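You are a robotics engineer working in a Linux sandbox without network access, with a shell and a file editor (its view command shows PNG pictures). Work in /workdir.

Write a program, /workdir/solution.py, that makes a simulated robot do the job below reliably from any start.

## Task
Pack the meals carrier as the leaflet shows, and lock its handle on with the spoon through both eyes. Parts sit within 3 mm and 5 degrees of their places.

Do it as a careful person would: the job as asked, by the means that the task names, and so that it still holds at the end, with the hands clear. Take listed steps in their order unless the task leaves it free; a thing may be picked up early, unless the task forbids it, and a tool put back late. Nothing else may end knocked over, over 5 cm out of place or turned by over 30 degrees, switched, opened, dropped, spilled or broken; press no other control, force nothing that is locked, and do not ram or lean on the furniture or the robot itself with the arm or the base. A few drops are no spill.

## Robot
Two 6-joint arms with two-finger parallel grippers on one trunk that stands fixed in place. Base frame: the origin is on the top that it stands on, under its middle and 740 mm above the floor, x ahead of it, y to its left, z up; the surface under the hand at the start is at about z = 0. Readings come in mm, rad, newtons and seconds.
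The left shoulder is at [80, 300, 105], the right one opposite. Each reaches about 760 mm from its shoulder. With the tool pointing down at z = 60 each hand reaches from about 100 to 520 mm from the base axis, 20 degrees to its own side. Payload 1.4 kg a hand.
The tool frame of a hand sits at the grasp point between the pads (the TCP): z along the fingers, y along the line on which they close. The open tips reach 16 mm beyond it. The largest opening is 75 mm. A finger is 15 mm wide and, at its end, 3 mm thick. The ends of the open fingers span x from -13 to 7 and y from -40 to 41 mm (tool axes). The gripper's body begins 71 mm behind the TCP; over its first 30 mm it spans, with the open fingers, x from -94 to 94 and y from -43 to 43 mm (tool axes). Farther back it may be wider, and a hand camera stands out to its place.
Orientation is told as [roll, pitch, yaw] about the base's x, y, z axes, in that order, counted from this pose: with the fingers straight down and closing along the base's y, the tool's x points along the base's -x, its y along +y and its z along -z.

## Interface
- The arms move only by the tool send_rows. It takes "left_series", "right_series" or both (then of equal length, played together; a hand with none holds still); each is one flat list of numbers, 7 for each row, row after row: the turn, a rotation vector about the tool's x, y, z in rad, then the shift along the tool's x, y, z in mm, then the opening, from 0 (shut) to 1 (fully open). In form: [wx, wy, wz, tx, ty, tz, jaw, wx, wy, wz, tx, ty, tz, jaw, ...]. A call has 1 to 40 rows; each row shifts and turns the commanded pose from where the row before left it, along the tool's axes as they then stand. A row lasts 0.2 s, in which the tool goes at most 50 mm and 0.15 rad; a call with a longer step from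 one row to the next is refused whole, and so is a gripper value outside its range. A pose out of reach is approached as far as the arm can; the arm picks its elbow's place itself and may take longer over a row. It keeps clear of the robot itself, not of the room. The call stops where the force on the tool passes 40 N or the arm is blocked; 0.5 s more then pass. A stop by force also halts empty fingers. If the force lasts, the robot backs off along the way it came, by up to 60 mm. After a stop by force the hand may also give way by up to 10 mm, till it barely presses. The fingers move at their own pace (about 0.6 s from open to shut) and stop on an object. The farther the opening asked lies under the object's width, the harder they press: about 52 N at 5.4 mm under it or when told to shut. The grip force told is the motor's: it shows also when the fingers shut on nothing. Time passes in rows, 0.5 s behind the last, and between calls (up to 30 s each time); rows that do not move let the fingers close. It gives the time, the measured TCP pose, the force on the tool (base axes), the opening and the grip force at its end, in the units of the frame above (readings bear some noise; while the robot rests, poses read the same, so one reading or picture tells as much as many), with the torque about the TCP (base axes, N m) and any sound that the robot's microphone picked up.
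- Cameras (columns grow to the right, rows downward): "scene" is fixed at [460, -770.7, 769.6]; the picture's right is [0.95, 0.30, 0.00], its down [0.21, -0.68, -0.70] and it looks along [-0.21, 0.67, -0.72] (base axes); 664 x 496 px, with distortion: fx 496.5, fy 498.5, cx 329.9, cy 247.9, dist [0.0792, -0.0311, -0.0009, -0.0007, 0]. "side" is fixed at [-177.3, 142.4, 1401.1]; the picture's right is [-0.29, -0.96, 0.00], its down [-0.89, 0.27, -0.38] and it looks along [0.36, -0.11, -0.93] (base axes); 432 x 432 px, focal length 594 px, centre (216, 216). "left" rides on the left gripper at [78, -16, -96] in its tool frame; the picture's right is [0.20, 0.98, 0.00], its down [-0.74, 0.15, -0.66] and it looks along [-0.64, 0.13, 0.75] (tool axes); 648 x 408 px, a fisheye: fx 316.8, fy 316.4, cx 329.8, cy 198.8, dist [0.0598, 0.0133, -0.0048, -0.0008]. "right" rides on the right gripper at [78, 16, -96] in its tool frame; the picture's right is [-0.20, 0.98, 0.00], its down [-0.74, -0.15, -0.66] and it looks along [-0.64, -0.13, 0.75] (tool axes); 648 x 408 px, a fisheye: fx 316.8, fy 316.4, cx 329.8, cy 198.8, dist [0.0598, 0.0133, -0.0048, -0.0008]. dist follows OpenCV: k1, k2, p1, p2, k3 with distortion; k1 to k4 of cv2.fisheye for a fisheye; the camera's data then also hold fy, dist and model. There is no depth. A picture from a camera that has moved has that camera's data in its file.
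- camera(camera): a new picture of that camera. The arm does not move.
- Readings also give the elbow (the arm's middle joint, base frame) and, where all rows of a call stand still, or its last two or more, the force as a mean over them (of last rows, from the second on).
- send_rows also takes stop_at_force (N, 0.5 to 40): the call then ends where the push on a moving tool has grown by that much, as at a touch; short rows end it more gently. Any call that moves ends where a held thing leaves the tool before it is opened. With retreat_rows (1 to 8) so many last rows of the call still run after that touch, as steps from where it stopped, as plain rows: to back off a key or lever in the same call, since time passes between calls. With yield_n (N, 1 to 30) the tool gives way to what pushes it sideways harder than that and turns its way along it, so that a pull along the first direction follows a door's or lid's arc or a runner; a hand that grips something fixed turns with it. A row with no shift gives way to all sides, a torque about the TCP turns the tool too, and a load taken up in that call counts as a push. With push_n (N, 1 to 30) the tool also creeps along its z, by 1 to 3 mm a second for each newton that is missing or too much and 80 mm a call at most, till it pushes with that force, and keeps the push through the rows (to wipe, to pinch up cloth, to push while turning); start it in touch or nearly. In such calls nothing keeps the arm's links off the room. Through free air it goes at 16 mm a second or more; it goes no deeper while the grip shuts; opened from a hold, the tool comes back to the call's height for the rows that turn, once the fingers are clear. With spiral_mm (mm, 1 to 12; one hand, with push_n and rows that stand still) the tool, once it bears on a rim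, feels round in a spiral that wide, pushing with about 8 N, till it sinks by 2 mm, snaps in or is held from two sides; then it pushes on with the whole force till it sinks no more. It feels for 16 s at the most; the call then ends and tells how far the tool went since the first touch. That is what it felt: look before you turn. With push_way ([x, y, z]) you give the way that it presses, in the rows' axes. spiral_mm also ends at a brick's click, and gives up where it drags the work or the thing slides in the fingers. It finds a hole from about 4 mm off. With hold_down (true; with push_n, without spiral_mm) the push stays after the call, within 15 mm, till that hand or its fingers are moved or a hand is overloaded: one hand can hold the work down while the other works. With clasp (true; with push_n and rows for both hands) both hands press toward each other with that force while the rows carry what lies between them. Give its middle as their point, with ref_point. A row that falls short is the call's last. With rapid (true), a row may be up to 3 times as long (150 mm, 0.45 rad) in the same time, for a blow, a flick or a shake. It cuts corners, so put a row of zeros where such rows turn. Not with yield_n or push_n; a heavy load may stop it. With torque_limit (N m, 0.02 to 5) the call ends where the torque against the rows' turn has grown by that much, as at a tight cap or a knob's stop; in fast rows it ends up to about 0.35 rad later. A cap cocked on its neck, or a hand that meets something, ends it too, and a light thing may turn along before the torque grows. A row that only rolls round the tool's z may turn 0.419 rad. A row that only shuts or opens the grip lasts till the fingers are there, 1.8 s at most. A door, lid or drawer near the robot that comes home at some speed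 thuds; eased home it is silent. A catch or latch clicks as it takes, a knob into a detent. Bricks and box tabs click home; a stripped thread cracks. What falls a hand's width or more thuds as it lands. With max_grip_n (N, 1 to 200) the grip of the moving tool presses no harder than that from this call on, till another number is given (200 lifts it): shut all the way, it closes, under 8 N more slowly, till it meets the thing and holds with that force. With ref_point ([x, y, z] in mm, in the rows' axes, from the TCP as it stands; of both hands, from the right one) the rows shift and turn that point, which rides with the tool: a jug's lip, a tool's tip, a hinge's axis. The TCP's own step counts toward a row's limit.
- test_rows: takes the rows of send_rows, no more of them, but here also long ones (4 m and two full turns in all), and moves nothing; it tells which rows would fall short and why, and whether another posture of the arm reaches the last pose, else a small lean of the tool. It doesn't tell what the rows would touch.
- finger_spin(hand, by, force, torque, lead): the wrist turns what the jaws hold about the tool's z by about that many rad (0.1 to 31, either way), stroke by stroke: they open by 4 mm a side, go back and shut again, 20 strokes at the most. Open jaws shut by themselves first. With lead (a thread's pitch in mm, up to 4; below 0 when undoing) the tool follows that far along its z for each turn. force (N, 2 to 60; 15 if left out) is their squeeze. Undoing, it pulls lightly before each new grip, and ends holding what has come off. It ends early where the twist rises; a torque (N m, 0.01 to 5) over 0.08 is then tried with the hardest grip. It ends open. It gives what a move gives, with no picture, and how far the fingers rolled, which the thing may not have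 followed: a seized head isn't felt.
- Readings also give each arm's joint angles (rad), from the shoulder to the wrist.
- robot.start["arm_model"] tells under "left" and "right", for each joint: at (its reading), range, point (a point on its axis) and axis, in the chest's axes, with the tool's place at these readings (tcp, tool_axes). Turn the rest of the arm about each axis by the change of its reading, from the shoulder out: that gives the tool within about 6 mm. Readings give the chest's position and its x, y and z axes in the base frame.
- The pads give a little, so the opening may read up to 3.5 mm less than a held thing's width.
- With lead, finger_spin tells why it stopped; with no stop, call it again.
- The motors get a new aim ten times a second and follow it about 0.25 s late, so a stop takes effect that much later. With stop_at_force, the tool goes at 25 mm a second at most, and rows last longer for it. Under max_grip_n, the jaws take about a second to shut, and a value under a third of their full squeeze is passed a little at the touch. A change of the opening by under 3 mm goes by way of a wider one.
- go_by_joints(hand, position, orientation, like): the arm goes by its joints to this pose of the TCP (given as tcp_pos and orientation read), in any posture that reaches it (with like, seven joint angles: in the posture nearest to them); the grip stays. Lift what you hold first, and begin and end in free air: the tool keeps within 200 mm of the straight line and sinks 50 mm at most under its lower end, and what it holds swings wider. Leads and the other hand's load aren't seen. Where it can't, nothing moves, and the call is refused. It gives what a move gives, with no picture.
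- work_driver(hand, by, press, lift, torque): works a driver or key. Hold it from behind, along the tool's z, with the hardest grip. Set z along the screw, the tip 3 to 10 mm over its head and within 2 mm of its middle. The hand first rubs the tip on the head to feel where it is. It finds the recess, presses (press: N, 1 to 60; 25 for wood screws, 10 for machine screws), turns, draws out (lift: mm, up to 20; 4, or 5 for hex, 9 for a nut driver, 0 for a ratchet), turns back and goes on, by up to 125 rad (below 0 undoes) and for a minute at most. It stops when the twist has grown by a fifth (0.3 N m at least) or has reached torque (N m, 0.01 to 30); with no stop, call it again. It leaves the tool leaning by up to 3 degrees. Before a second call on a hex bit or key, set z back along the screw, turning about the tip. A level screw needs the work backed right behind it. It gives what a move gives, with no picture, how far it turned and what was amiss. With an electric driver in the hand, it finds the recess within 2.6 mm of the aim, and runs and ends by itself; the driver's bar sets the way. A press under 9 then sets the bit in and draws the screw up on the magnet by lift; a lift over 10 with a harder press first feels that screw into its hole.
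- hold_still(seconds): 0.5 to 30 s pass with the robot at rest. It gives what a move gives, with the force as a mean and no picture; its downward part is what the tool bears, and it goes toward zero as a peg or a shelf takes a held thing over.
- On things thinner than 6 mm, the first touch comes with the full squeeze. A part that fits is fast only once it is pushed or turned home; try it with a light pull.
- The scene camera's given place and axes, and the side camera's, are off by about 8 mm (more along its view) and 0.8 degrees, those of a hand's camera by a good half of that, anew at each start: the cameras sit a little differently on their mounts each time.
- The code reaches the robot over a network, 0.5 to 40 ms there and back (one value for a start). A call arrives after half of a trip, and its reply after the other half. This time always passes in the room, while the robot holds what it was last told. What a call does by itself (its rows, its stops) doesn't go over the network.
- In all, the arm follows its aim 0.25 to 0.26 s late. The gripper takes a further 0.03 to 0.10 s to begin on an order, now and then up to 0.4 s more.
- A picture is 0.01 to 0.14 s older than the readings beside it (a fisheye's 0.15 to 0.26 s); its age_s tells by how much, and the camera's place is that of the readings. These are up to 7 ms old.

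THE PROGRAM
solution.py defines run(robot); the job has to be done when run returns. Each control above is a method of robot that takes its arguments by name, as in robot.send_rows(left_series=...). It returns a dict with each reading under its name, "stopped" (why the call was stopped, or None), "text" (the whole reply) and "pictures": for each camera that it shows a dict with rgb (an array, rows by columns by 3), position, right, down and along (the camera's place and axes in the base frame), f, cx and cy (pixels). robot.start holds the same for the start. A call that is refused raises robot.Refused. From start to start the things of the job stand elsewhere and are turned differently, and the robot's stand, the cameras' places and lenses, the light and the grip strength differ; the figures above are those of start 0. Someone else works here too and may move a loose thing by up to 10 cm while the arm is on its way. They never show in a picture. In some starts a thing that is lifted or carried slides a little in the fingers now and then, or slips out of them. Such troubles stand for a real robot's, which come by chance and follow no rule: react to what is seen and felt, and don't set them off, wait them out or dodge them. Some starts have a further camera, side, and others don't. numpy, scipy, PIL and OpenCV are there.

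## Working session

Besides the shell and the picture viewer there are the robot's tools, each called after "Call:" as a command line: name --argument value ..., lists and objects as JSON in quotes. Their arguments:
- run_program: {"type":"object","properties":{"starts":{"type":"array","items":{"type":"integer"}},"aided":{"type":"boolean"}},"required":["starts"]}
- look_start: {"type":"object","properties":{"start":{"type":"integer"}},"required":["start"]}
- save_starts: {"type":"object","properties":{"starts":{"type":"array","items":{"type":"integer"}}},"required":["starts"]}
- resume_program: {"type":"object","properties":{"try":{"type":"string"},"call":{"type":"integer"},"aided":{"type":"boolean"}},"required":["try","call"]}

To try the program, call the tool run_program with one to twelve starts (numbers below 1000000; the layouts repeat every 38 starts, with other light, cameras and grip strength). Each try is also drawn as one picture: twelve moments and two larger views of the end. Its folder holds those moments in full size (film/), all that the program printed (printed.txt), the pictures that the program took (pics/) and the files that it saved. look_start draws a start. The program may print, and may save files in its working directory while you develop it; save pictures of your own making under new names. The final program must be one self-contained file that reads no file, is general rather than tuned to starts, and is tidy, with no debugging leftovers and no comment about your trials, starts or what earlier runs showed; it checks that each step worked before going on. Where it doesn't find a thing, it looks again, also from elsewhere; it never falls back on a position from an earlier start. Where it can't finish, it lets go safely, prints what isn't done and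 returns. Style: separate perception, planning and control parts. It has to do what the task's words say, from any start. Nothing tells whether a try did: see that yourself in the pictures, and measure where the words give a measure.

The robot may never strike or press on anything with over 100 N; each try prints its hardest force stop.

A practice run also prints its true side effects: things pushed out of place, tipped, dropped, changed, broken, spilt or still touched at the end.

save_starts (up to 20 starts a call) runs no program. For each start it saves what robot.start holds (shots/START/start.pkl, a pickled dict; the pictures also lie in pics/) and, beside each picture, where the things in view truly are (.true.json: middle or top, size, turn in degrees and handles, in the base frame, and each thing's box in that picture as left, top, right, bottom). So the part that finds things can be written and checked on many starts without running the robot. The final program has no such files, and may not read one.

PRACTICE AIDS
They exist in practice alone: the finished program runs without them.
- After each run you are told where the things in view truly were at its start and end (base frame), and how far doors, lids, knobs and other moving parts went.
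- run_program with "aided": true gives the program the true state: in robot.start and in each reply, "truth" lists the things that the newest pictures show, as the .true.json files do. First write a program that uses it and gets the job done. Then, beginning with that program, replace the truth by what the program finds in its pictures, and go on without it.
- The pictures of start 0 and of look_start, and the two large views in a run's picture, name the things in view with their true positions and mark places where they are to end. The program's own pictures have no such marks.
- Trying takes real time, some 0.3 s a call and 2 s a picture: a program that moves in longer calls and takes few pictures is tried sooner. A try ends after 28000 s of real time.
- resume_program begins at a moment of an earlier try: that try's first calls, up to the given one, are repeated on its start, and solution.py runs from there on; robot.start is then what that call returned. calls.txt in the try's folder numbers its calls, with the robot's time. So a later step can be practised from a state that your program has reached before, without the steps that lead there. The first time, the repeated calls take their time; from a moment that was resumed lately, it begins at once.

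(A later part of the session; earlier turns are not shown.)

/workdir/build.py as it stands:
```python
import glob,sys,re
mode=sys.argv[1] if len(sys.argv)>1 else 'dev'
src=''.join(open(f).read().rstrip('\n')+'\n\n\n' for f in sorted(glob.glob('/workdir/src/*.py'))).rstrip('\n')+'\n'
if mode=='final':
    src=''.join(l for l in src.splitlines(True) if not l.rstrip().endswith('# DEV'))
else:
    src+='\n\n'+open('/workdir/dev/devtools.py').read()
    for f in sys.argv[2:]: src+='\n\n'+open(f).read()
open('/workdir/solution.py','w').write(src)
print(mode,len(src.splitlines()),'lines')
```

Call:
run_program --starts '[197,207,208,209,210,211,212,213,214,215,216,217]' --aided true

```text
start 197: the program ran to its end; ended at 848 s after 632 calls; force stops 0; side effects: none; picture: runs/032_start197/film.png
truly, at the start (base frame, mm): carrier frame middle [172.0, -141.0, 110.0], turned 85.0 degrees; boiled rice tin middle [161.0, 18.0, 24.0], turned -161.0 degrees; dal tin middle [307.0, -302.0, 24.0], turned 16.0 degrees; chicken curry tin middle [176.0, 197.0, 24.0], turned -22.0 degrees; empty tin middle [251.0, -529.0, 24.0], turned 93.0 degrees; pickle cup middle [505.0, -379.0, 14.0], turned 63.0 degrees; carrier lid middle [366.0, 224.0, 12.0], turned 111.0 degrees; carrier handle middle [428.0, -43.0, 30.0], turned 153.0 degrees; locking spoon middle [423.0, -408.0, 24.0], turned -101.0 degrees; spoon rest middle [423.0, -406.0, 12.0], turned -101.0 degrees; leaflet middle [652.0, -89.0, 133.0], turned -92.0 degrees
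truly, at the end (base frame, mm): carrier frame middle [301.0, 80.0, 110.0], turned 64.0 degrees; boiled rice tin middle [301.0, 81.0, 29.0], turned -135.0 degrees; dal tin middle [301.0, 80.0, 71.0], turned 90.0 degrees; chicken curry tin middle [301.0, 80.0, 113.0], turned -111.0 degrees; empty tin middle [301.0, 80.0, 155.0], turned -168.0 degrees; pickle cup middle [302.0, 80.0, 149.0], turned 137.0 degrees; carrier lid middle [302.0, 80.0, 185.0], turned 95.0 degrees; carrier handle middle [302.0, 79.0, 227.0], turned -116.0 degrees; locking spoon middle [292.0, 63.0, 201.0], turned -116.0 degrees; spoon rest middle [423.0, -406.0, 12.0], turned -101.0 degrees
The carrier is packed and locked.
END t=848 real 1676 cpu 187 pics 155 calls 632

start 207: the program ran to its end; ended at 749 s after 582 calls; force stops 0; side effects: none; picture: runs/032_start207/film.png
truly, at the start (base frame, mm): carrier frame middle [306.0, 156.0, 110.0], turned -127.0 degrees; boiled rice tin middle [210.0, 336.0, 24.0], turned 4.0 degrees; dal tin middle [317.0, -2.0, 24.0], turned 91.0 degrees; chicken curry tin middle [179.0, 508.0, 24.0], turned 176.0 degrees; empty tin middle [155.0, -88.0, 24.0], turned 23.0 degrees; pickle cup middle [439.0, 226.0, 14.0], turned 66.0 degrees; carrier lid middle [563.0, 560.0, 12.0], turned -4.0 degrees; carrier handle middle [376.0, 383.0, 30.0], turned -114.0 degrees; locking spoon middle [438.0, -30.0, 24.0], turned -95.0 degrees; leaflet middle [601.0, 147.0, 133.0], turned -91.0 degrees; spoon rest middle [438.0, -28.0, 12.0], turned -95.0 degrees; steel saucer middle [170.0, -540.0, 6.0], turned -90.0 degrees
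truly, at the end (base frame, mm): carrier frame middle [306.0, 156.0, 110.0], turned -127.0 degrees; boiled rice tin middle [306.0, 156.0, 29.0], turned -15.0 degrees; dal tin middle [305.0, 156.0, 71.0], turned 105.0 degrees; chicken curry tin middle [306.0, 155.0, 113.0], turned 148.0 degrees; empty tin middle [307.0, 156.0, 155.0], turned 99.0 degrees; pickle cup middle [307.0, 155.0, 149.0], turned 48.0 degrees; carrier lid middle [307.0, 156.0, 185.0], turned -71.0 degrees; carrier handle middle [307.0, 156.0, 227.0], turned -127.0 degrees; locking spoon middle [294.0, 140.0, 201.0], turned -127.0 degrees; leaflet middle [601.0, 147.0, 133.0], turned -91.0 degrees; dough roll middle [170.0, -540.0, 37.0], turned -90.0 degrees; steel saucer middle [170.0, -540.0, 6.0], turned -90.0 degrees; spoon rest middle [438.0, -28.0, 12.0], turned -95.0 degrees
REPLY t=543.3 stopped in row 2 (left hand): the held thing left the tool; the commanded pose is now the measured one {'stopped in row 2 (left hand)': 'the held thing left the tool; the commanded pose is now the measured one'}
Setback: the left arm stopped: stopped in row 2 (left hand): the held thing left the tool; the commanded pose is now the measured one
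The carrier is packed and locked.
END t=749 real 1376 cpu 126 pics 139 calls 582

start 208: the program ran to its end; ended at 940 s after 706 calls; force stops 0; side effects: none; picture: runs/032_start208/film.png
truly, at the start (base frame, mm): carrier frame middle [219.0, -2.0, 110.0], turned 32.0 degrees; boiled rice tin middle [224.0, 165.0, 24.0], turned -94.0 degrees; dal tin middle [267.0, -205.0, 24.0], turned -136.0 degrees; chicken curry tin middle [266.0, 330.0, 24.0], turned -43.0 degrees; empty tin middle [355.0, -400.0, 24.0], turned -178.0 degrees; pickle cup middle [396.0, -140.0, 14.0], turned 117.0 degrees; carrier lid middle [445.0, 379.0, 12.0], turned 27.0 degrees; carrier handle middle [426.0, 54.0, 30.0], turned -136.0 degrees; locking spoon middle [486.0, -214.0, 24.0], turned -91.0 degrees; spoon rest middle [486.0, -212.0, 12.0], turned -91.0 degrees; leaflet middle [636.0, -2.0, 133.0], turned -90.0 degrees
truly, at the end (base frame, mm): carrier frame middle [291.0, 42.0, 110.0], turned 61.0 degrees; boiled rice tin middle [292.0, 42.0, 29.0], turned -31.0 degrees; dal tin middle [292.0, 42.0, 71.0], turned -88.0 degrees; chicken curry tin middle [291.0, 42.0, 113.0], turned 162.0 degrees; empty tin middle [292.0, 42.0, 155.0], turned -107.0 degrees; pickle cup middle [292.0, 42.0, 149.0], turned 149.0 degrees; carrier lid middle [292.0, 41.0, 185.0], turned -11.0 degrees; carrier handle middle [291.0, 41.0, 227.0], turned -119.0 degrees; locking spoon middle [281.0, 25.0, 201.0], turned -118.0 degrees; spoon rest middle [486.0, -212.0, 12.0], turned -91.0 degrees
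REPLY t=145.6 stopped in row 11 (left hand): the held thing left the tool; the commanded pose is now the measured one {'stopped in row 11 (left hand)': 'the held thing left the tool; the commanded pose is now the measured one'}
Setback: the left arm stopped: stopped in row 11 (left hand): the held thing left the tool; the commanded pose is now the measured one
Setback: the curry tin does not show where it should be
The carrier is packed and locked.
END t=940 real 1838 cpu 218 pics 180 calls 706

start 209: the program ran to its end; ended at 794 s after 599 calls; force stops 0; side effects: none; picture: runs/032_start209/film.png
truly, at the start (base frame, mm): carrier frame middle [229.0, 165.0, 110.0], turned 13.0 degrees; boiled rice tin middle [273.0, 333.0, 24.0], turned 97.0 degrees; dal tin middle [85.0, 111.0, 24.0], turned -85.0 degrees; chicken curry tin middle [188.0, 487.0, 24.0], turned -166.0 degrees; empty tin middle [291.0, -9.0, 24.0], turned 34.0 degrees; pickle cup middle [395.0, 118.0, 14.0], turned 57.0 degrees; carrier lid middle [538.0, 494.0, 12.0], turned -43.0 degrees; carrier handle middle [411.0, 275.0, 30.0], turned -107.0 degrees; locking spoon middle [440.0, -122.0, 24.0], turned -102.0 degrees; spoon rest middle [440.0, -120.0, 12.0], turned -102.0 degrees; leaflet middle [623.0, 165.0, 133.0], turned -99.0 degrees; dough roll middle [170.0, -540.0, 37.0], turned -90.0 degrees; steel saucer middle [170.0, -540.0, 6.0], turned -90.0 degrees
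truly, at the end (base frame, mm): carrier frame middle [250.0, 160.0, 110.0], turned 88.0 degrees; boiled rice tin middle [251.0, 159.0, 29.0], turned 143.0 degrees; dal tin middle [250.0, 159.0, 71.0], turned -68.0 degrees; chicken curry tin middle [250.0, 159.0, 113.0], turned 71.0 degrees; empty tin middle [251.0, 160.0, 155.0], turned 32.0 degrees; pickle cup middle [251.0, 160.0, 149.0], turned 114.0 degrees; carrier lid middle [251.0, 159.0, 185.0], turned -76.0 degrees; carrier handle middle [251.0, 159.0, 227.0], turned -92.0 degrees; locking spoon middle [250.0, 142.0, 201.0], turned -92.0 degrees; spoon rest middle [440.0, -120.0, 12.0], turned -102.0 degrees; leaflet middle [623.0, 165.0, 133.0], turned -99.0 degrees; dough roll middle [170.0, -540.0, 37.0], turned -90.0 degrees; steel saucer middle [170.0, -540.0, 6.0], turned -90.0 degrees
The carrier is packed and locked.
END t=794 real 1481 cpu 155 pics 144 calls 599

start 210: the program ran to its end; ended at 838 s after 651 calls; force stops 0; side effects: none; picture: runs/032_start210/film.png
truly, at the start (base frame, mm): carrier frame middle [270.0, 11.0, 110.0], turned -15.0 degrees; boiled rice tin middle [297.0, 156.0, 24.0], turned -86.0 degrees; dal tin middle [193.0, -153.0, 24.0], turned -109.0 degrees; chicken curry tin middle [280.0, 309.0, 24.0], turned 132.0 degrees; empty tin middle [273.0, -372.0, 24.0], turned 159.0 degrees; pickle cup middle [442.0, 19.0, 14.0], turned 44.0 degrees; carrier lid middle [434.0, 368.0, 12.0], turned -173.0 degrees; carrier handle middle [453.0, 147.0, 30.0], turned -93.0 degrees; locking spoon middle [367.0, -181.0, 24.0], turned -92.0 degrees; spoon rest middle [367.0, -179.0, 12.0], turned -92.0 degrees; leaflet middle [628.0, 14.0,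 133.0], turned -90.0 degrees
truly, at the end (base frame, mm): carrier frame middle [182.0, 97.0, 110.0], turned 79.0 degrees; boiled rice tin middle [181.0, 98.0, 29.0], turned -36.0 degrees; dal tin middle [181.0, 98.0, 71.0], turned -110.0 degrees; chicken curry tin middle [181.0, 97.0, 113.0], turned 61.0 degrees; empty tin middle [182.0, 97.0, 155.0], turned -122.0 degrees; pickle cup middle [181.0, 97.0, 149.0], turned 93.0 degrees; carrier lid middle [182.0, 96.0, 185.0], turned 156.0 degrees; carrier handle middle [182.0, 96.0, 227.0], turned -101.0 degrees; locking spoon middle [178.0, 78.0, 201.0], turned -102.0 degrees; spoon rest middle [367.0, -179.0, 12.0], turned -92.0 degrees
Setback: the dal tin does not sit right
The carrier is packed and locked.
END t=838 real 1619 cpu 167 pics 162 calls 651

start 211: the program ran to its end; ended at 1012 s after 765 calls; force stops 0; side effects: none; picture: runs/032_start211/film.png
truly, at the start (base frame, mm): carrier frame middle [195.0, 69.0, 110.0], turned 146.0 degrees; boiled rice tin middle [384.0, 227.0, 24.0], turned -103.0 degrees; dal tin middle [210.0, -96.0, 24.0], turned -67.0 degrees; chicken curry tin middle [224.0, 415.0, 24.0], turned -107.0 degrees; empty tin middle [297.0, -363.0, 24.0], turned -164.0 degrees; pickle cup middle [354.0, -23.0, 14.0], turned 113.0 degrees; carrier lid middle [589.0, 360.0, 12.0], turned -127.0 degrees; carrier handle middle [394.0, 94.0, 30.0], turned -178.0 degrees; locking spoon middle [455.0, -176.0, 24.0], turned -107.0 degrees; spoon rest middle [456.0, -174.0, 12.0], turned -107.0 degrees; leaflet middle [650.0, 7.0, 133.0], turned -95.0 degrees; dough roll middle [170.0, -640.0, 37.0], turned -90.0 degrees; steel saucer middle [170.0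, -640.0, 6.0], turned -90.0 degrees
truly, at the end (base frame, mm): carrier frame middle [231.0, 139.0, 110.0], turned -120.0 degrees; boiled rice tin middle [230.0, 139.0, 29.0], turned -73.0 degrees; dal tin middle [230.0, 139.0, 71.0], turned -45.0 degrees; chicken curry tin middle [230.0, 140.0, 113.0], turned 121.0 degrees; empty tin middle [230.0, 139.0, 155.0], turned -109.0 degrees; pickle cup middle [231.0, 139.0, 149.0], turned 113.0 degrees; carrier lid middle [231.0, 139.0, 185.0], turned -167.0 degrees; carrier handle middle [231.0, 139.0, 227.0], turned -120.0 degrees; locking spoon middle [221.0, 121.0, 201.0], turned -120.0 degrees; spoon rest middle [456.0, -174.0, 12.0], turned -107.0 degrees
REPLY t=277.0 stopped in row 2 (left hand): the held thing left the tool; the commanded pose is now the measured one {'stopped in row 2 (left hand)': 'the held thing left the tool; the commanded pose is now the measured one'}
Setback: the left arm stopped: stopped in row 2 (left hand): the held thing left the tool; the commanded pose is now the measured one
REPLY t=464.7 stopped in row 15 (left hand): the held thing left the tool; the commanded pose is now the measured one {'heard': 'thud', 'stopped in row 15 (left hand)': 'the held thing left the tool; the commanded pose is now the measured one'}
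Setback: the left arm stopped: stopped in row 15 (left hand): the held thing left the tool; the commanded pose is now the measured one
Setback: the right arm can't reach that far
The carrier is packed and locked.
END t=1012 real 1786 cpu 182 pics 186 calls 765

start 212: the program ran to its end; ended at 972 s after 716 calls; force stops 0; side effects: none; picture: runs/032_start212/film.png
truly, at the start (base frame, mm): carrier frame middle [281.0, 83.0, 110.0], turned -43.0 degrees; boiled rice tin middle [256.0, 244.0, 24.0], turned -75.0 degrees; dal tin middle [155.0, -108.0, 24.0], turned 69.0 degrees; chicken curry tin middle [240.0, 403.0, 24.0], turned -159.0 degrees; empty tin middle [211.0, -334.0, 24.0], turned 137.0 degrees; pickle cup middle [303.0, -202.0, 14.0], turned 40.0 degrees; carrier lid middle [460.0, 428.0, 12.0], turned 1.0 degrees; carrier handle middle [433.0, 264.0, 30.0], turned -69.0 degrees; locking spoon middle [441.0, -211.0, 24.0], turned -63.0 degrees; spoon rest middle [440.0, -209.0, 12.0], turned -63.0 degrees; leaflet middle [628.0, 6.0, 133.0], turned -92.0 degrees; dough roll middle [170.0, -640.0, 37.0], turned -90.0 degrees; steel saucer middle [170.0, -640.0, 6.0], turned -90.0 degrees
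truly, at the end (base frame, mm): carrier frame middle [321.0, 98.0, 110.0], turned 63.0 degrees; boiled rice tin middle [321.0, 98.0, 29.0], turned -122.0 degrees; dal tin middle [322.0, 99.0, 71.0], turned 33.0 degrees; chicken curry tin middle [322.0, 98.0, 113.0], turned 64.0 degrees; empty tin middle [322.0, 99.0, 155.0], turned -130.0 degrees; pickle cup middle [322.0, 99.0, 149.0], turned 84.0 degrees; carrier lid middle [322.0, 98.0, 185.0], turned -46.0 degrees; carrier handle middle [322.0, 98.0, 227.0], turned -117.0 degrees; locking spoon middle [313.0, 80.0, 201.0], turned -117.0 degrees; spoon rest middle [440.0, -209.0, 12.0], turned -63.0 degrees
The carrier is packed and locked.
END t=972 real 1794 cpu 208 pics 180 calls 716

start 213: the program ran to its end; ended at 1014 s after 773 calls; force stops 0; side effects: none; picture: runs/032_start213/film.png
truly, at the start (base frame, mm): carrier frame middle [150.0, -6.0, 110.0], turned 21.0 degrees; boiled rice tin middle [241.0, 154.0, 24.0], turned -87.0 degrees; dal tin middle [177.0, -197.0, 24.0], turned 74.0 degrees; chicken curry tin middle [254.0, 284.0, 24.0], turned -175.0 degrees; empty tin middle [222.0, -358.0, 24.0], turned -43.0 degrees; pickle cup middle [326.0, 44.0, 14.0], turned -41.0 degrees; carrier lid middle [395.0, 440.0, 12.0], turned -140.0 degrees; carrier handle middle [427.0, -73.0, 30.0], turned -14.0 degrees; locking spoon middle [415.0, -247.0, 24.0], turned -64.0 degrees; spoon rest middle [414.0, -245.0, 12.0], turned -64.0 degrees; leaflet middle [624.0, -98.0, 133.0], turned -91.0 degrees
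truly, at the end (base frame, mm): carrier frame middle [222.0, 120.0, 110.0], turned 60.0 degrees; boiled rice tin middle [222.0, 120.0, 29.0], turned 11.0 degrees; dal tin middle [222.0, 121.0, 71.0], turned 56.0 degrees; chicken curry tin middle [221.0, 121.0, 113.0], turned 115.0 degrees; empty tin middle [222.0, 120.0, 155.0], turned 0.0 degrees; pickle cup middle [223.0, 120.0, 149.0], turned -81.0 degrees; carrier lid middle [222.0, 119.0, 185.0], turned 170.0 degrees; carrier handle middle [223.0, 121.0, 227.0], turned 61.0 degrees; locking spoon middle [213.0, 103.0, 201.0], turned -120.0 degrees; spoon rest middle [414.0, -245.0, 12.0], turned -64.0 degrees; leaflet middle [624.0, -98.0, 133.0], turned -91.0 degrees
Setback: the frame does not show where it should be
The carrier is packed and locked.
END t=1014 real 1950 cpu 262 pics 183 calls 773

start 214: the program ran to its end; ended at 819 s after 656 calls; force stops 0; side effects: none; picture: runs/032_start214/film.png
truly, at the start (base frame, mm): carrier frame middle [232.0, -46.0, 110.0], turned -71.0 degrees; boiled rice tin middle [285.0, 164.0, 24.0], turned 97.0 degrees; dal tin middle [262.0, -196.0, 24.0], turned -82.0 degrees; chicken curry tin middle [270.0, 346.0, 24.0], turned -176.0 degrees; empty tin middle [186.0, -360.0, 24.0], turned 3.0 degrees; pickle cup middle [398.0, -132.0, 14.0], turned 111.0 degrees; carrier lid middle [439.0, 370.0, 12.0], turned -127.0 degrees; carrier handle middle [416.0, 151.0, 30.0], turned -79.0 degrees; locking spoon middle [384.0, -323.0, 24.0], turned -89.0 degrees; spoon rest middle [383.0, -321.0, 12.0], turned -89.0 degrees; leaflet middle [588.0, -41.0, 133.0], turned -90.0 degrees
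truly, at the end (base frame, mm): carrier frame middle [331.0, 32.0, 110.0], turned -110.0 degrees; boiled rice tin middle [332.0, 33.0, 29.0], turned 76.0 degrees; dal tin middle [332.0, 32.0, 71.0], turned -45.0 degrees; chicken curry tin middle [332.0, 31.0, 113.0], turned 86.0 degrees; empty tin middle [331.0, 31.0, 155.0], turned 113.0 degrees; pickle cup middle [332.0, 32.0, 149.0], turned 152.0 degrees; carrier lid middle [331.0, 33.0, 185.0], turned -156.0 degrees; carrier handle middle [331.0, 32.0, 227.0], turned -110.0 degrees; locking spoon middle [324.0, 15.0, 201.0], turned -109.0 degrees; spoon rest middle [383.0, -321.0, 12.0], turned -89.0 degrees; leaflet middle [588.0, -41.0, 133.0], turned -90.0 degrees
Setback: the dal tin does not show where it should be
REPLY t=284.4 stopped in row 2 (right hand): the held thing left the tool; the commanded pose is now the measured one {'stopped in row 2 (right hand)': 'the held thing left the tool; the commanded pose is now the measured one'}
Setback: the right arm stopped: stopped in row 2 (right hand): the held thing left the tool; the commanded pose is now the measured one
The carrier is packed and locked.
END t=819 real 1563 cpu 160 pics 159 calls 656

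start 215: the program ran to its end; ended at 856 s after 672 calls; force stops 0; side effects: none; picture: runs/032_start215/film.png
truly, at the start (base frame, mm): carrier frame middle [226.0, 5.0, 110.0], turned -133.0 degrees; boiled rice tin middle [209.0, 172.0, 24.0], turned -70.0 degrees; dal tin middle [344.0, -154.0, 24.0], turned 3.0 degrees; chicken curry tin middle [277.0, 384.0, 24.0], turned -163.0 degrees; empty tin middle [339.0, -407.0, 24.0], turned 113.0 degrees; pickle cup middle [191.0, -344.0, 14.0], turned 96.0 degrees; carrier lid middle [498.0, 342.0, 12.0], turned -162.0 degrees; carrier handle middle [420.0, 146.0, 30.0], turned -117.0 degrees; locking spoon middle [452.0, -199.0, 24.0], turned -102.0 degrees; spoon rest middle [453.0, -197.0, 12.0], turned -102.0 degrees; leaflet middle [628.0, -67.0, 133.0], turned -98.0 degrees
truly, at the end (base frame, mm): carrier frame middle [281.0, 50.0, 110.0], turned -116.0 degrees; boiled rice tin middle [281.0, 50.0, 29.0], turned -6.0 degrees; dal tin middle [281.0, 50.0, 71.0], turned 46.0 degrees; chicken curry tin middle [281.0, 49.0, 113.0], turned 82.0 degrees; empty tin middle [282.0, 50.0, 155.0], turned -152.0 degrees; pickle cup middle [282.0, 51.0, 149.0], turned -140.0 degrees; carrier lid middle [281.0, 49.0, 185.0], turned 161.0 degrees; carrier handle middle [282.0, 49.0, 227.0], turned -116.0 degrees; locking spoon middle [272.0, 34.0, 201.0], turned -116.0 degrees; spoon rest middle [453.0, -197.0, 12.0], turned -102.0 degrees
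Setback: the frame has moved
The carrier is packed and locked.
END t=856 real 1646 cpu 211 pics 160 calls 672

start 216: the program ran to its end; ended at 811 s after 632 calls; force stops 0; side effects: none; picture: runs/032_start216/film.png
truly, at the start (base frame, mm): carrier frame middle [246.0, 12.0, 110.0], turned -177.0 degrees; boiled rice tin middle [235.0, 184.0, 24.0], turned -142.0 degrees; dal tin middle [189.0, -133.0, 24.0], turned -2.0 degrees; chicken curry tin middle [196.0, 369.0, 24.0], turned -121.0 degrees; empty tin middle [304.0, -367.0, 24.0], turned -124.0 degrees; pickle cup middle [376.0, -103.0, 14.0], turned -136.0 degrees; carrier lid middle [581.0, 302.0, 12.0], turned -13.0 degrees; carrier handle middle [420.0, 117.0, 30.0], turned 175.0 degrees; locking spoon middle [484.0, -183.0, 24.0], turned -104.0 degrees; spoon rest middle [484.0, -181.0, 12.0], turned -104.0 degrees; leaflet middle [655.0, -14.0, 133.0], turned -96.0 degrees
truly, at the end (base frame, mm): carrier frame middle [310.0, 39.0, 110.0], turned -135.0 degrees; boiled rice tin middle [310.0, 40.0, 29.0], turned -126.0 degrees; dal tin middle [311.0, 40.0, 71.0], turned 13.0 degrees; chicken curry tin middle [311.0, 39.0, 113.0], turned 85.0 degrees; empty tin middle [310.0, 38.0, 155.0], turned -38.0 degrees; pickle cup middle [311.0, 39.0, 149.0], turned -111.0 degrees; carrier lid middle [311.0, 38.0, 185.0], turned -59.0 degrees; carrier handle middle [311.0, 39.0, 227.0], turned -135.0 degrees; locking spoon middle [298.0, 25.0, 201.0], turned -135.0 degrees; spoon rest middle [484.0, -181.0, 12.0], turned -104.0 degrees
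The carrier is packed and locked.
END t=811 real 1543 cpu 155 pics 152 calls 632

start 217: the program ran to its end; ended at 768 s after 633 calls; force stops 0; side effects: none; picture: runs/032_start217/film.png
truly, at the start (base frame, mm): carrier frame middle [308.0, 52.0, 110.0], turned -94.0 degrees; boiled rice tin middle [146.0, 88.0, 24.0], turned 171.0 degrees; dal tin middle [198.0, -106.0, 24.0], turned -90.0 degrees; chicken curry tin middle [289.0, 301.0, 24.0], turned -74.0 degrees; empty tin middle [320.0, -270.0, 24.0], turned 51.0 degrees; pickle cup middle [439.0, 27.0, 14.0], turned -5.0 degrees; carrier lid middle [473.0, 399.0, 12.0], turned -110.0 degrees; carrier handle middle [429.0, 149.0, 30.0], turned 84.0 degrees; locking spoon middle [450.0, -145.0, 24.0], turned -90.0 degrees; spoon rest middle [450.0, -143.0, 12.0], turned -90.0 degrees; leaflet middle [629.0, -25.0, 133.0], turned -85.0 degrees; dough roll middle [170.0, -640.0, 37.0], turned -90.0 degrees; steel saucer middle [170.0, -640.0, 6.0], turned -90.0 degrees
truly, at the end (base frame, mm): carrier frame middle [298.0, 28.0, 110.0], turned -120.0 degrees; boiled rice tin middle [298.0, 28.0, 29.0], turned 131.0 degrees; dal tin middle [299.0, 28.0, 71.0], turned -81.0 degrees; chicken curry tin middle [298.0, 28.0, 113.0], turned -166.0 degrees; empty tin middle [298.0, 28.0, 155.0], turned 80.0 degrees; pickle cup middle [298.0, 28.0, 149.0], turned -6.0 degrees; carrier lid middle [298.0, 28.0, 185.0], turned -141.0 degrees; carrier handle middle [298.0, 28.0, 227.0], turned 60.0 degrees; locking spoon middle [289.0, 12.0, 201.0], turned -120.0 degrees; spoon rest middle [450.0, -143.0, 12.0], turned -90.0 degrees
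The carrier is packed and locked.
END t=768 real 1493 cpu 150 pics 156 calls 633
```

```bash
cd /workdir && python build.py final; grep -n '!!' runs/032_start210/trace.txt runs/032_start211/trace.txt | cut -c1-130; t=$(grep 'sit right' runs/032_start210/trace.txt | awk '{print $1}'); dev/tr 32 210 $((t-28)) $((t+25)) 1; echo; t=$(grep "reach that" runs/032_start211/trace.txt | awk '{print $1}'); dev/tr 32 211 $((t-40)) $((t+50)) 0
```

```text
final 2633 lines
runs/032_start210/trace.txt:412: 340 !! Setback: the dal tin does not sit right
runs/032_start210/trace.txt:940: 838 !! The carrier is packed and locked.
runs/032_start210/trace.txt:941: 838 !! END t=838 real 1619 cpu 167 pics 162 calls 651
runs/032_start211/trace.txt:264: 277 !! REPLY t=277.0 stopped in row 2 (left hand): the held thing left the tool; the commanded po
runs/032_start211/trace.txt:265: 277 !! Setback: the left arm stopped: stopped in row 2 (left hand): the held thing left the tool;
runs/032_start211/trace.txt:454: 465 !! REPLY t=464.7 stopped in row 15 (left hand): the held thing left the tool; the commanded p
runs/032_start211/trace.txt:455: 465 !! Setback: the left arm stopped: stopped in row 15 (left hand): the held thing left the tool
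runs/032_start211/trace.txt:571: 600 !! Setback: the right arm can't reach that far
runs/032_start211/trace.txt:1035:1012 !! The carrier is packed and locked.
runs/032_start211/trace.txt:1036:1012 !! END t=1012 real 1786 cpu 182 pics 186 calls 765
 312 #54 r frame n67 sup 0.96 z1.7 d 1.8/0.3 W[180.5 97.8 0.1 | -0.0 -0.0 y-101.7] 
 312 #55 l frame n173 sup 0.56 z2.3 d 1.0/0.0 W[180.4 97.9 -0.3 | -0.1 0.1 y-101.7] 
 312 #54 r rice tin n35 sup 0.91 z1.8 d 0.3/0.2 [-0.1 0.4 5.7 | -0.2 0.1 y150.2] 
 312 #55 l rice tin n76 sup 0.49 z6.8 d 2.0/0.4 [-0.1 1.4 7.4 | -0.1 0.4 y150.1] 
 312 #54 r dal tin n89 sup 0.79 z3.3 d 1.3/0.4 [0.6 -0.9 53.4 | 0.0 0.3 y100.0] 
 312 #55 l dal tin n85 sup 0.65 z5.9 d 2.3/0.5 [0.9 -0.8 54.8 | -0.3 0.1 y100.0] 
 312 gate [ 1.1 -0.7 -0.8] 4
 313 #56 r frame n66 sup 0.95 z1.7 d 0.8/0.1 W[179.8 97.7 0.2 | -0.1 -0.0 y-101.7] 
 313 #57 l frame n179 sup 0.58 z1.2 d 0.5/0.1 W[179.8 97.8 -0.1 | -0.1 0.1 y-101.7] 
 313 #56 r rice tin n27 sup 0.92 z2.5 d 0.5/0.2 [0.2 0.6 6.1 | -0.2 0.1 y150.2] 
 313 #57 l rice tin n44 sup 0.72 z9.5 d 2.5/0.8 [0.2 1.1 7.2 | 0.2 0.7 y150.2] 
 313 #57 l dal tin n86 sup 0.69 z3.7 d 1.8/0.3 [-0.5 0.2 50.4 | -0.0 -0.3 y99.9] 
 313 #56 r dal tin n88 sup 0.76 z4.3 d 1.4/0.2 [0.0 0.5 49.1 | -0.0 -0.0 y100.0] 
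 313 held [-0.0 0.4 49.5 | -0.1 -0.1 y100.0]
 318 #58 r frame n61 sup 0.97 z1.1 d 1.2/0.2 W[179.6 97.8 0.0 | 0.0 -0.0 y-101.6] 
 318 #59 l frame n170 sup 0.55 z2.0 d 1.0/0.1 W[179.5 97.9 -0.1 | -0.1 0.1 y-101.6] 
 318 #58 r rice tin n44 sup 0.93 z2.1 d 0.7/0.2 [-0.3 0.7 6.6 | 0.1 0.1 y150.1] 
 318 #59 l rice tin n81 sup 0.58 z4.4 d 1.1/0.3 [-0.4 1.0 7.3 | -0.1 0.4 y150.1] 
 318 #58 r dal tin n89 sup 0.82 z3.2 d 1.4/0.6 [-1.0 -1.0 54.8 | 0.7 0.2 y100.1] 
 318 #59 l dal tin n85 sup 0.63 z3.7 d 1.2/0.4 [-0.7 -0.8 55.7 | 0.5 -0.1 y100.1] 
 318 gate [-0.5 -0.8 0.3] 10
 319 #60 r frame n68 sup 0.93 z2.0 d 1.3/0.1 W[180.7 97.5 0.0 | 0.0 0.0 y-101.8] 
 319 #61 l frame n176 sup 0.52 z0.8 d 0.2/0.1 W[180.7 97.4 0.0 | -0.1 -0.0 y-101.8] 
 319 #60 r rice tin n28 sup 0.89 z3.1 d 0.7/0.2 [-0.1 -0.1 6.8 | 0.2 0.2 y150.2] 
 319 #61 l rice tin n42 sup 0.76 z2.8 d 0.4/0.3 [-0.2 0.4 7.1 | 0.2 0.4 y150.2] 
 319 #61 l dal tin n86 sup 0.72 z3.3 d 1.5/0.7 [-0.2 -0.2 50.0 | -0.6 -0.1 y100.0] 
 319 #60 r dal tin n88 sup 0.78 z4.0 d 1.1/0.3 [0.1 0.1 48.9 | -0.4 0.1 y100.0] 
 319 held [-0.0 0.1 49.3 | -0.5 -0.0 y100.1]
 324 #62 r frame n61 sup 0.98 z1.0 d 1.6/0.2 W[181.1 97.4 -0.1 | -0.0 0.1 y-101.9] 
 324 #63 l frame n169 sup 0.54 z1.2 d 0.5/0.1 W[181.1 97.4 0.0 | -0.1 -0.0 y-101.9] 
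 324 #62 r rice tin n44 sup 0.91 z3.6 d 1.0/0.2 [-0.2 -0.2 6.7 | 0.2 0.1 y150.1] 
 324 #63 l rice tin n83 sup 0.67 z2.3 d 0.3/0.3 [-0.2 0.2 7.1 | 0.3 0.3 y150.2] 
 324 #62 r dal tin n88 sup 0.82 z3.0 d 1.3/0.7 [-0.4 -0.7 55.3 | 0.3 0.1 y100.0] 
 324 #63 l dal tin n87 sup 0.62 z3.1 d 0.9/0.4 [-0.1 -0.5 55.9 | 0.2 -0.2 y100.0] 
 324 gate [ 0.1 -0.5 0.7] 5
 326 #64 r frame n68 sup 0.95 z2.3 d 1.3/0.1 W[181.5 96.9 0.2 | -0.1 0.0 y-102.0] 
 326 #65 l frame n174 sup 0.58 z1.5 d 0.5/0.1 W[181.6 96.9 0.1 | -0.0 0.0 y-102.0] 
 326 #64 r rice tin n26 sup 0.90 z2.9 d 0.5/0.2 [-0.3 -0.5 7.0 | 0.3 0.1 y150.2] 
 326 #65 l rice tin n48 sup 0.74 z1.6 d 0.4/0.1 [-0.5 -0.2 6.8 | 0.3 0.2 y150.2] 
 326 #64 r dal tin n88 sup 0.79 z2.1 d 0.9/0.5 [0.2 -0.1 48.9 | -0.2 0.0 y100.0] 
 326 #65 l dal tin n87 sup 0.70 z1.6 d 0.3/0.2 [0.1 -0.1 49.1 | -0.2 -0.2 y100.0] 
 326 held [0.2 -0.1 49.0 | -0.2 -0.1 y100.0]
 333 #66 r dal tin n103 sup 0.88 z0.9 d 2.3/0.1 [-1.7 -0.9 49.7 | -0.2 -0.1 y100.1] 
 333 #67 l dal tin n103 sup 0.74 z2.6 d 2.2/0.3 [-1.4 -0.8 49.9 | -0.1 0.1 y100.1] 
 333 #66 r frame n57 sup 0.94 z1.0 d 0.6/0.2 W[181.5 97.2 -0.1 | -0.1 -0.0 y-101.9] 
 333 #67 l frame n177 sup 0.56 z0.7 d 0.2/0.1 W[181.5 97.2 0.0 | -0.1 0.0 y-101.9] 
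 333 #67 l rice tin n53 sup 0.72 z1.8 d 0.6/0.1 [-0.5 -0.2 6.7 | 0.3 0.2 y150.2] 
 340 SEATED dal tin 0.98 [-1.2 -1.2 49.7 | -0.2 0.1 y100.1] true [ 0.8 1.2 71. ] 0 [182.0, 97.0, 110.0] 79.0
 340 !! Setback: the dal tin does not sit right
 340 == ck3 call 250
 351 #68 l frame n155 sup 0.89 z3.9 d 5.7/1.0 W[181.9 97.3 0.1 | -0.2 -0.1 y-101.9] 
 351 #68 l dal tin n147 sup 0.84 z1.4 d 2.8/0.4 [-1.3 -0.9 47.1 | 0.1 -0.2 y100.1] 
 361 #69 r frame n194 sup 0.90 z1.2 d 1.2/0.3 W[181.5 97.3 -0.0 | -0.0 0.0 y-101.8] 
 361 #69 r dal tin n154 sup 0.89 z1.2 d 0.3/0.3 [-1.4 -1.1 47.1 | -0.1 -0.0 y100.1] 
 361 SEATED dal tin 0.55 [-1.3 -1.0 47.1 | -0.0 -0.1 y100.1] true [ 0.8 1.2 71. ] 0 [182.0, 97.0, 110.0] 79.0
 361 == ck4 call 257
 361 ERRAND curry tin seat

 575 gate [-1.4 -0.5 0.1] 2
 578 right grip 3.2
 585 cost 0.1
 600 !! Setback: the right arm can't reach that far
 600 == ck8 call 435
 601 ERRAND empty tin seat
 601 cost 0.0
 623 gate [ 0.2 -0.7 -0.4] 7
 630 gate [-0.1 -0.6 -0.3] 8
 632 held [0.1 -2.2 132.3 | 0.5 0.6 y-179.5]
 637 gate [0.1 1.1 0.3] 10
 638 held [-0.5 -1.0 131.6 | 0.2 0.2 y-180.0]
```

```bash
cd /workdir && python build.py dev
```

```text
dev 2741 lines
```

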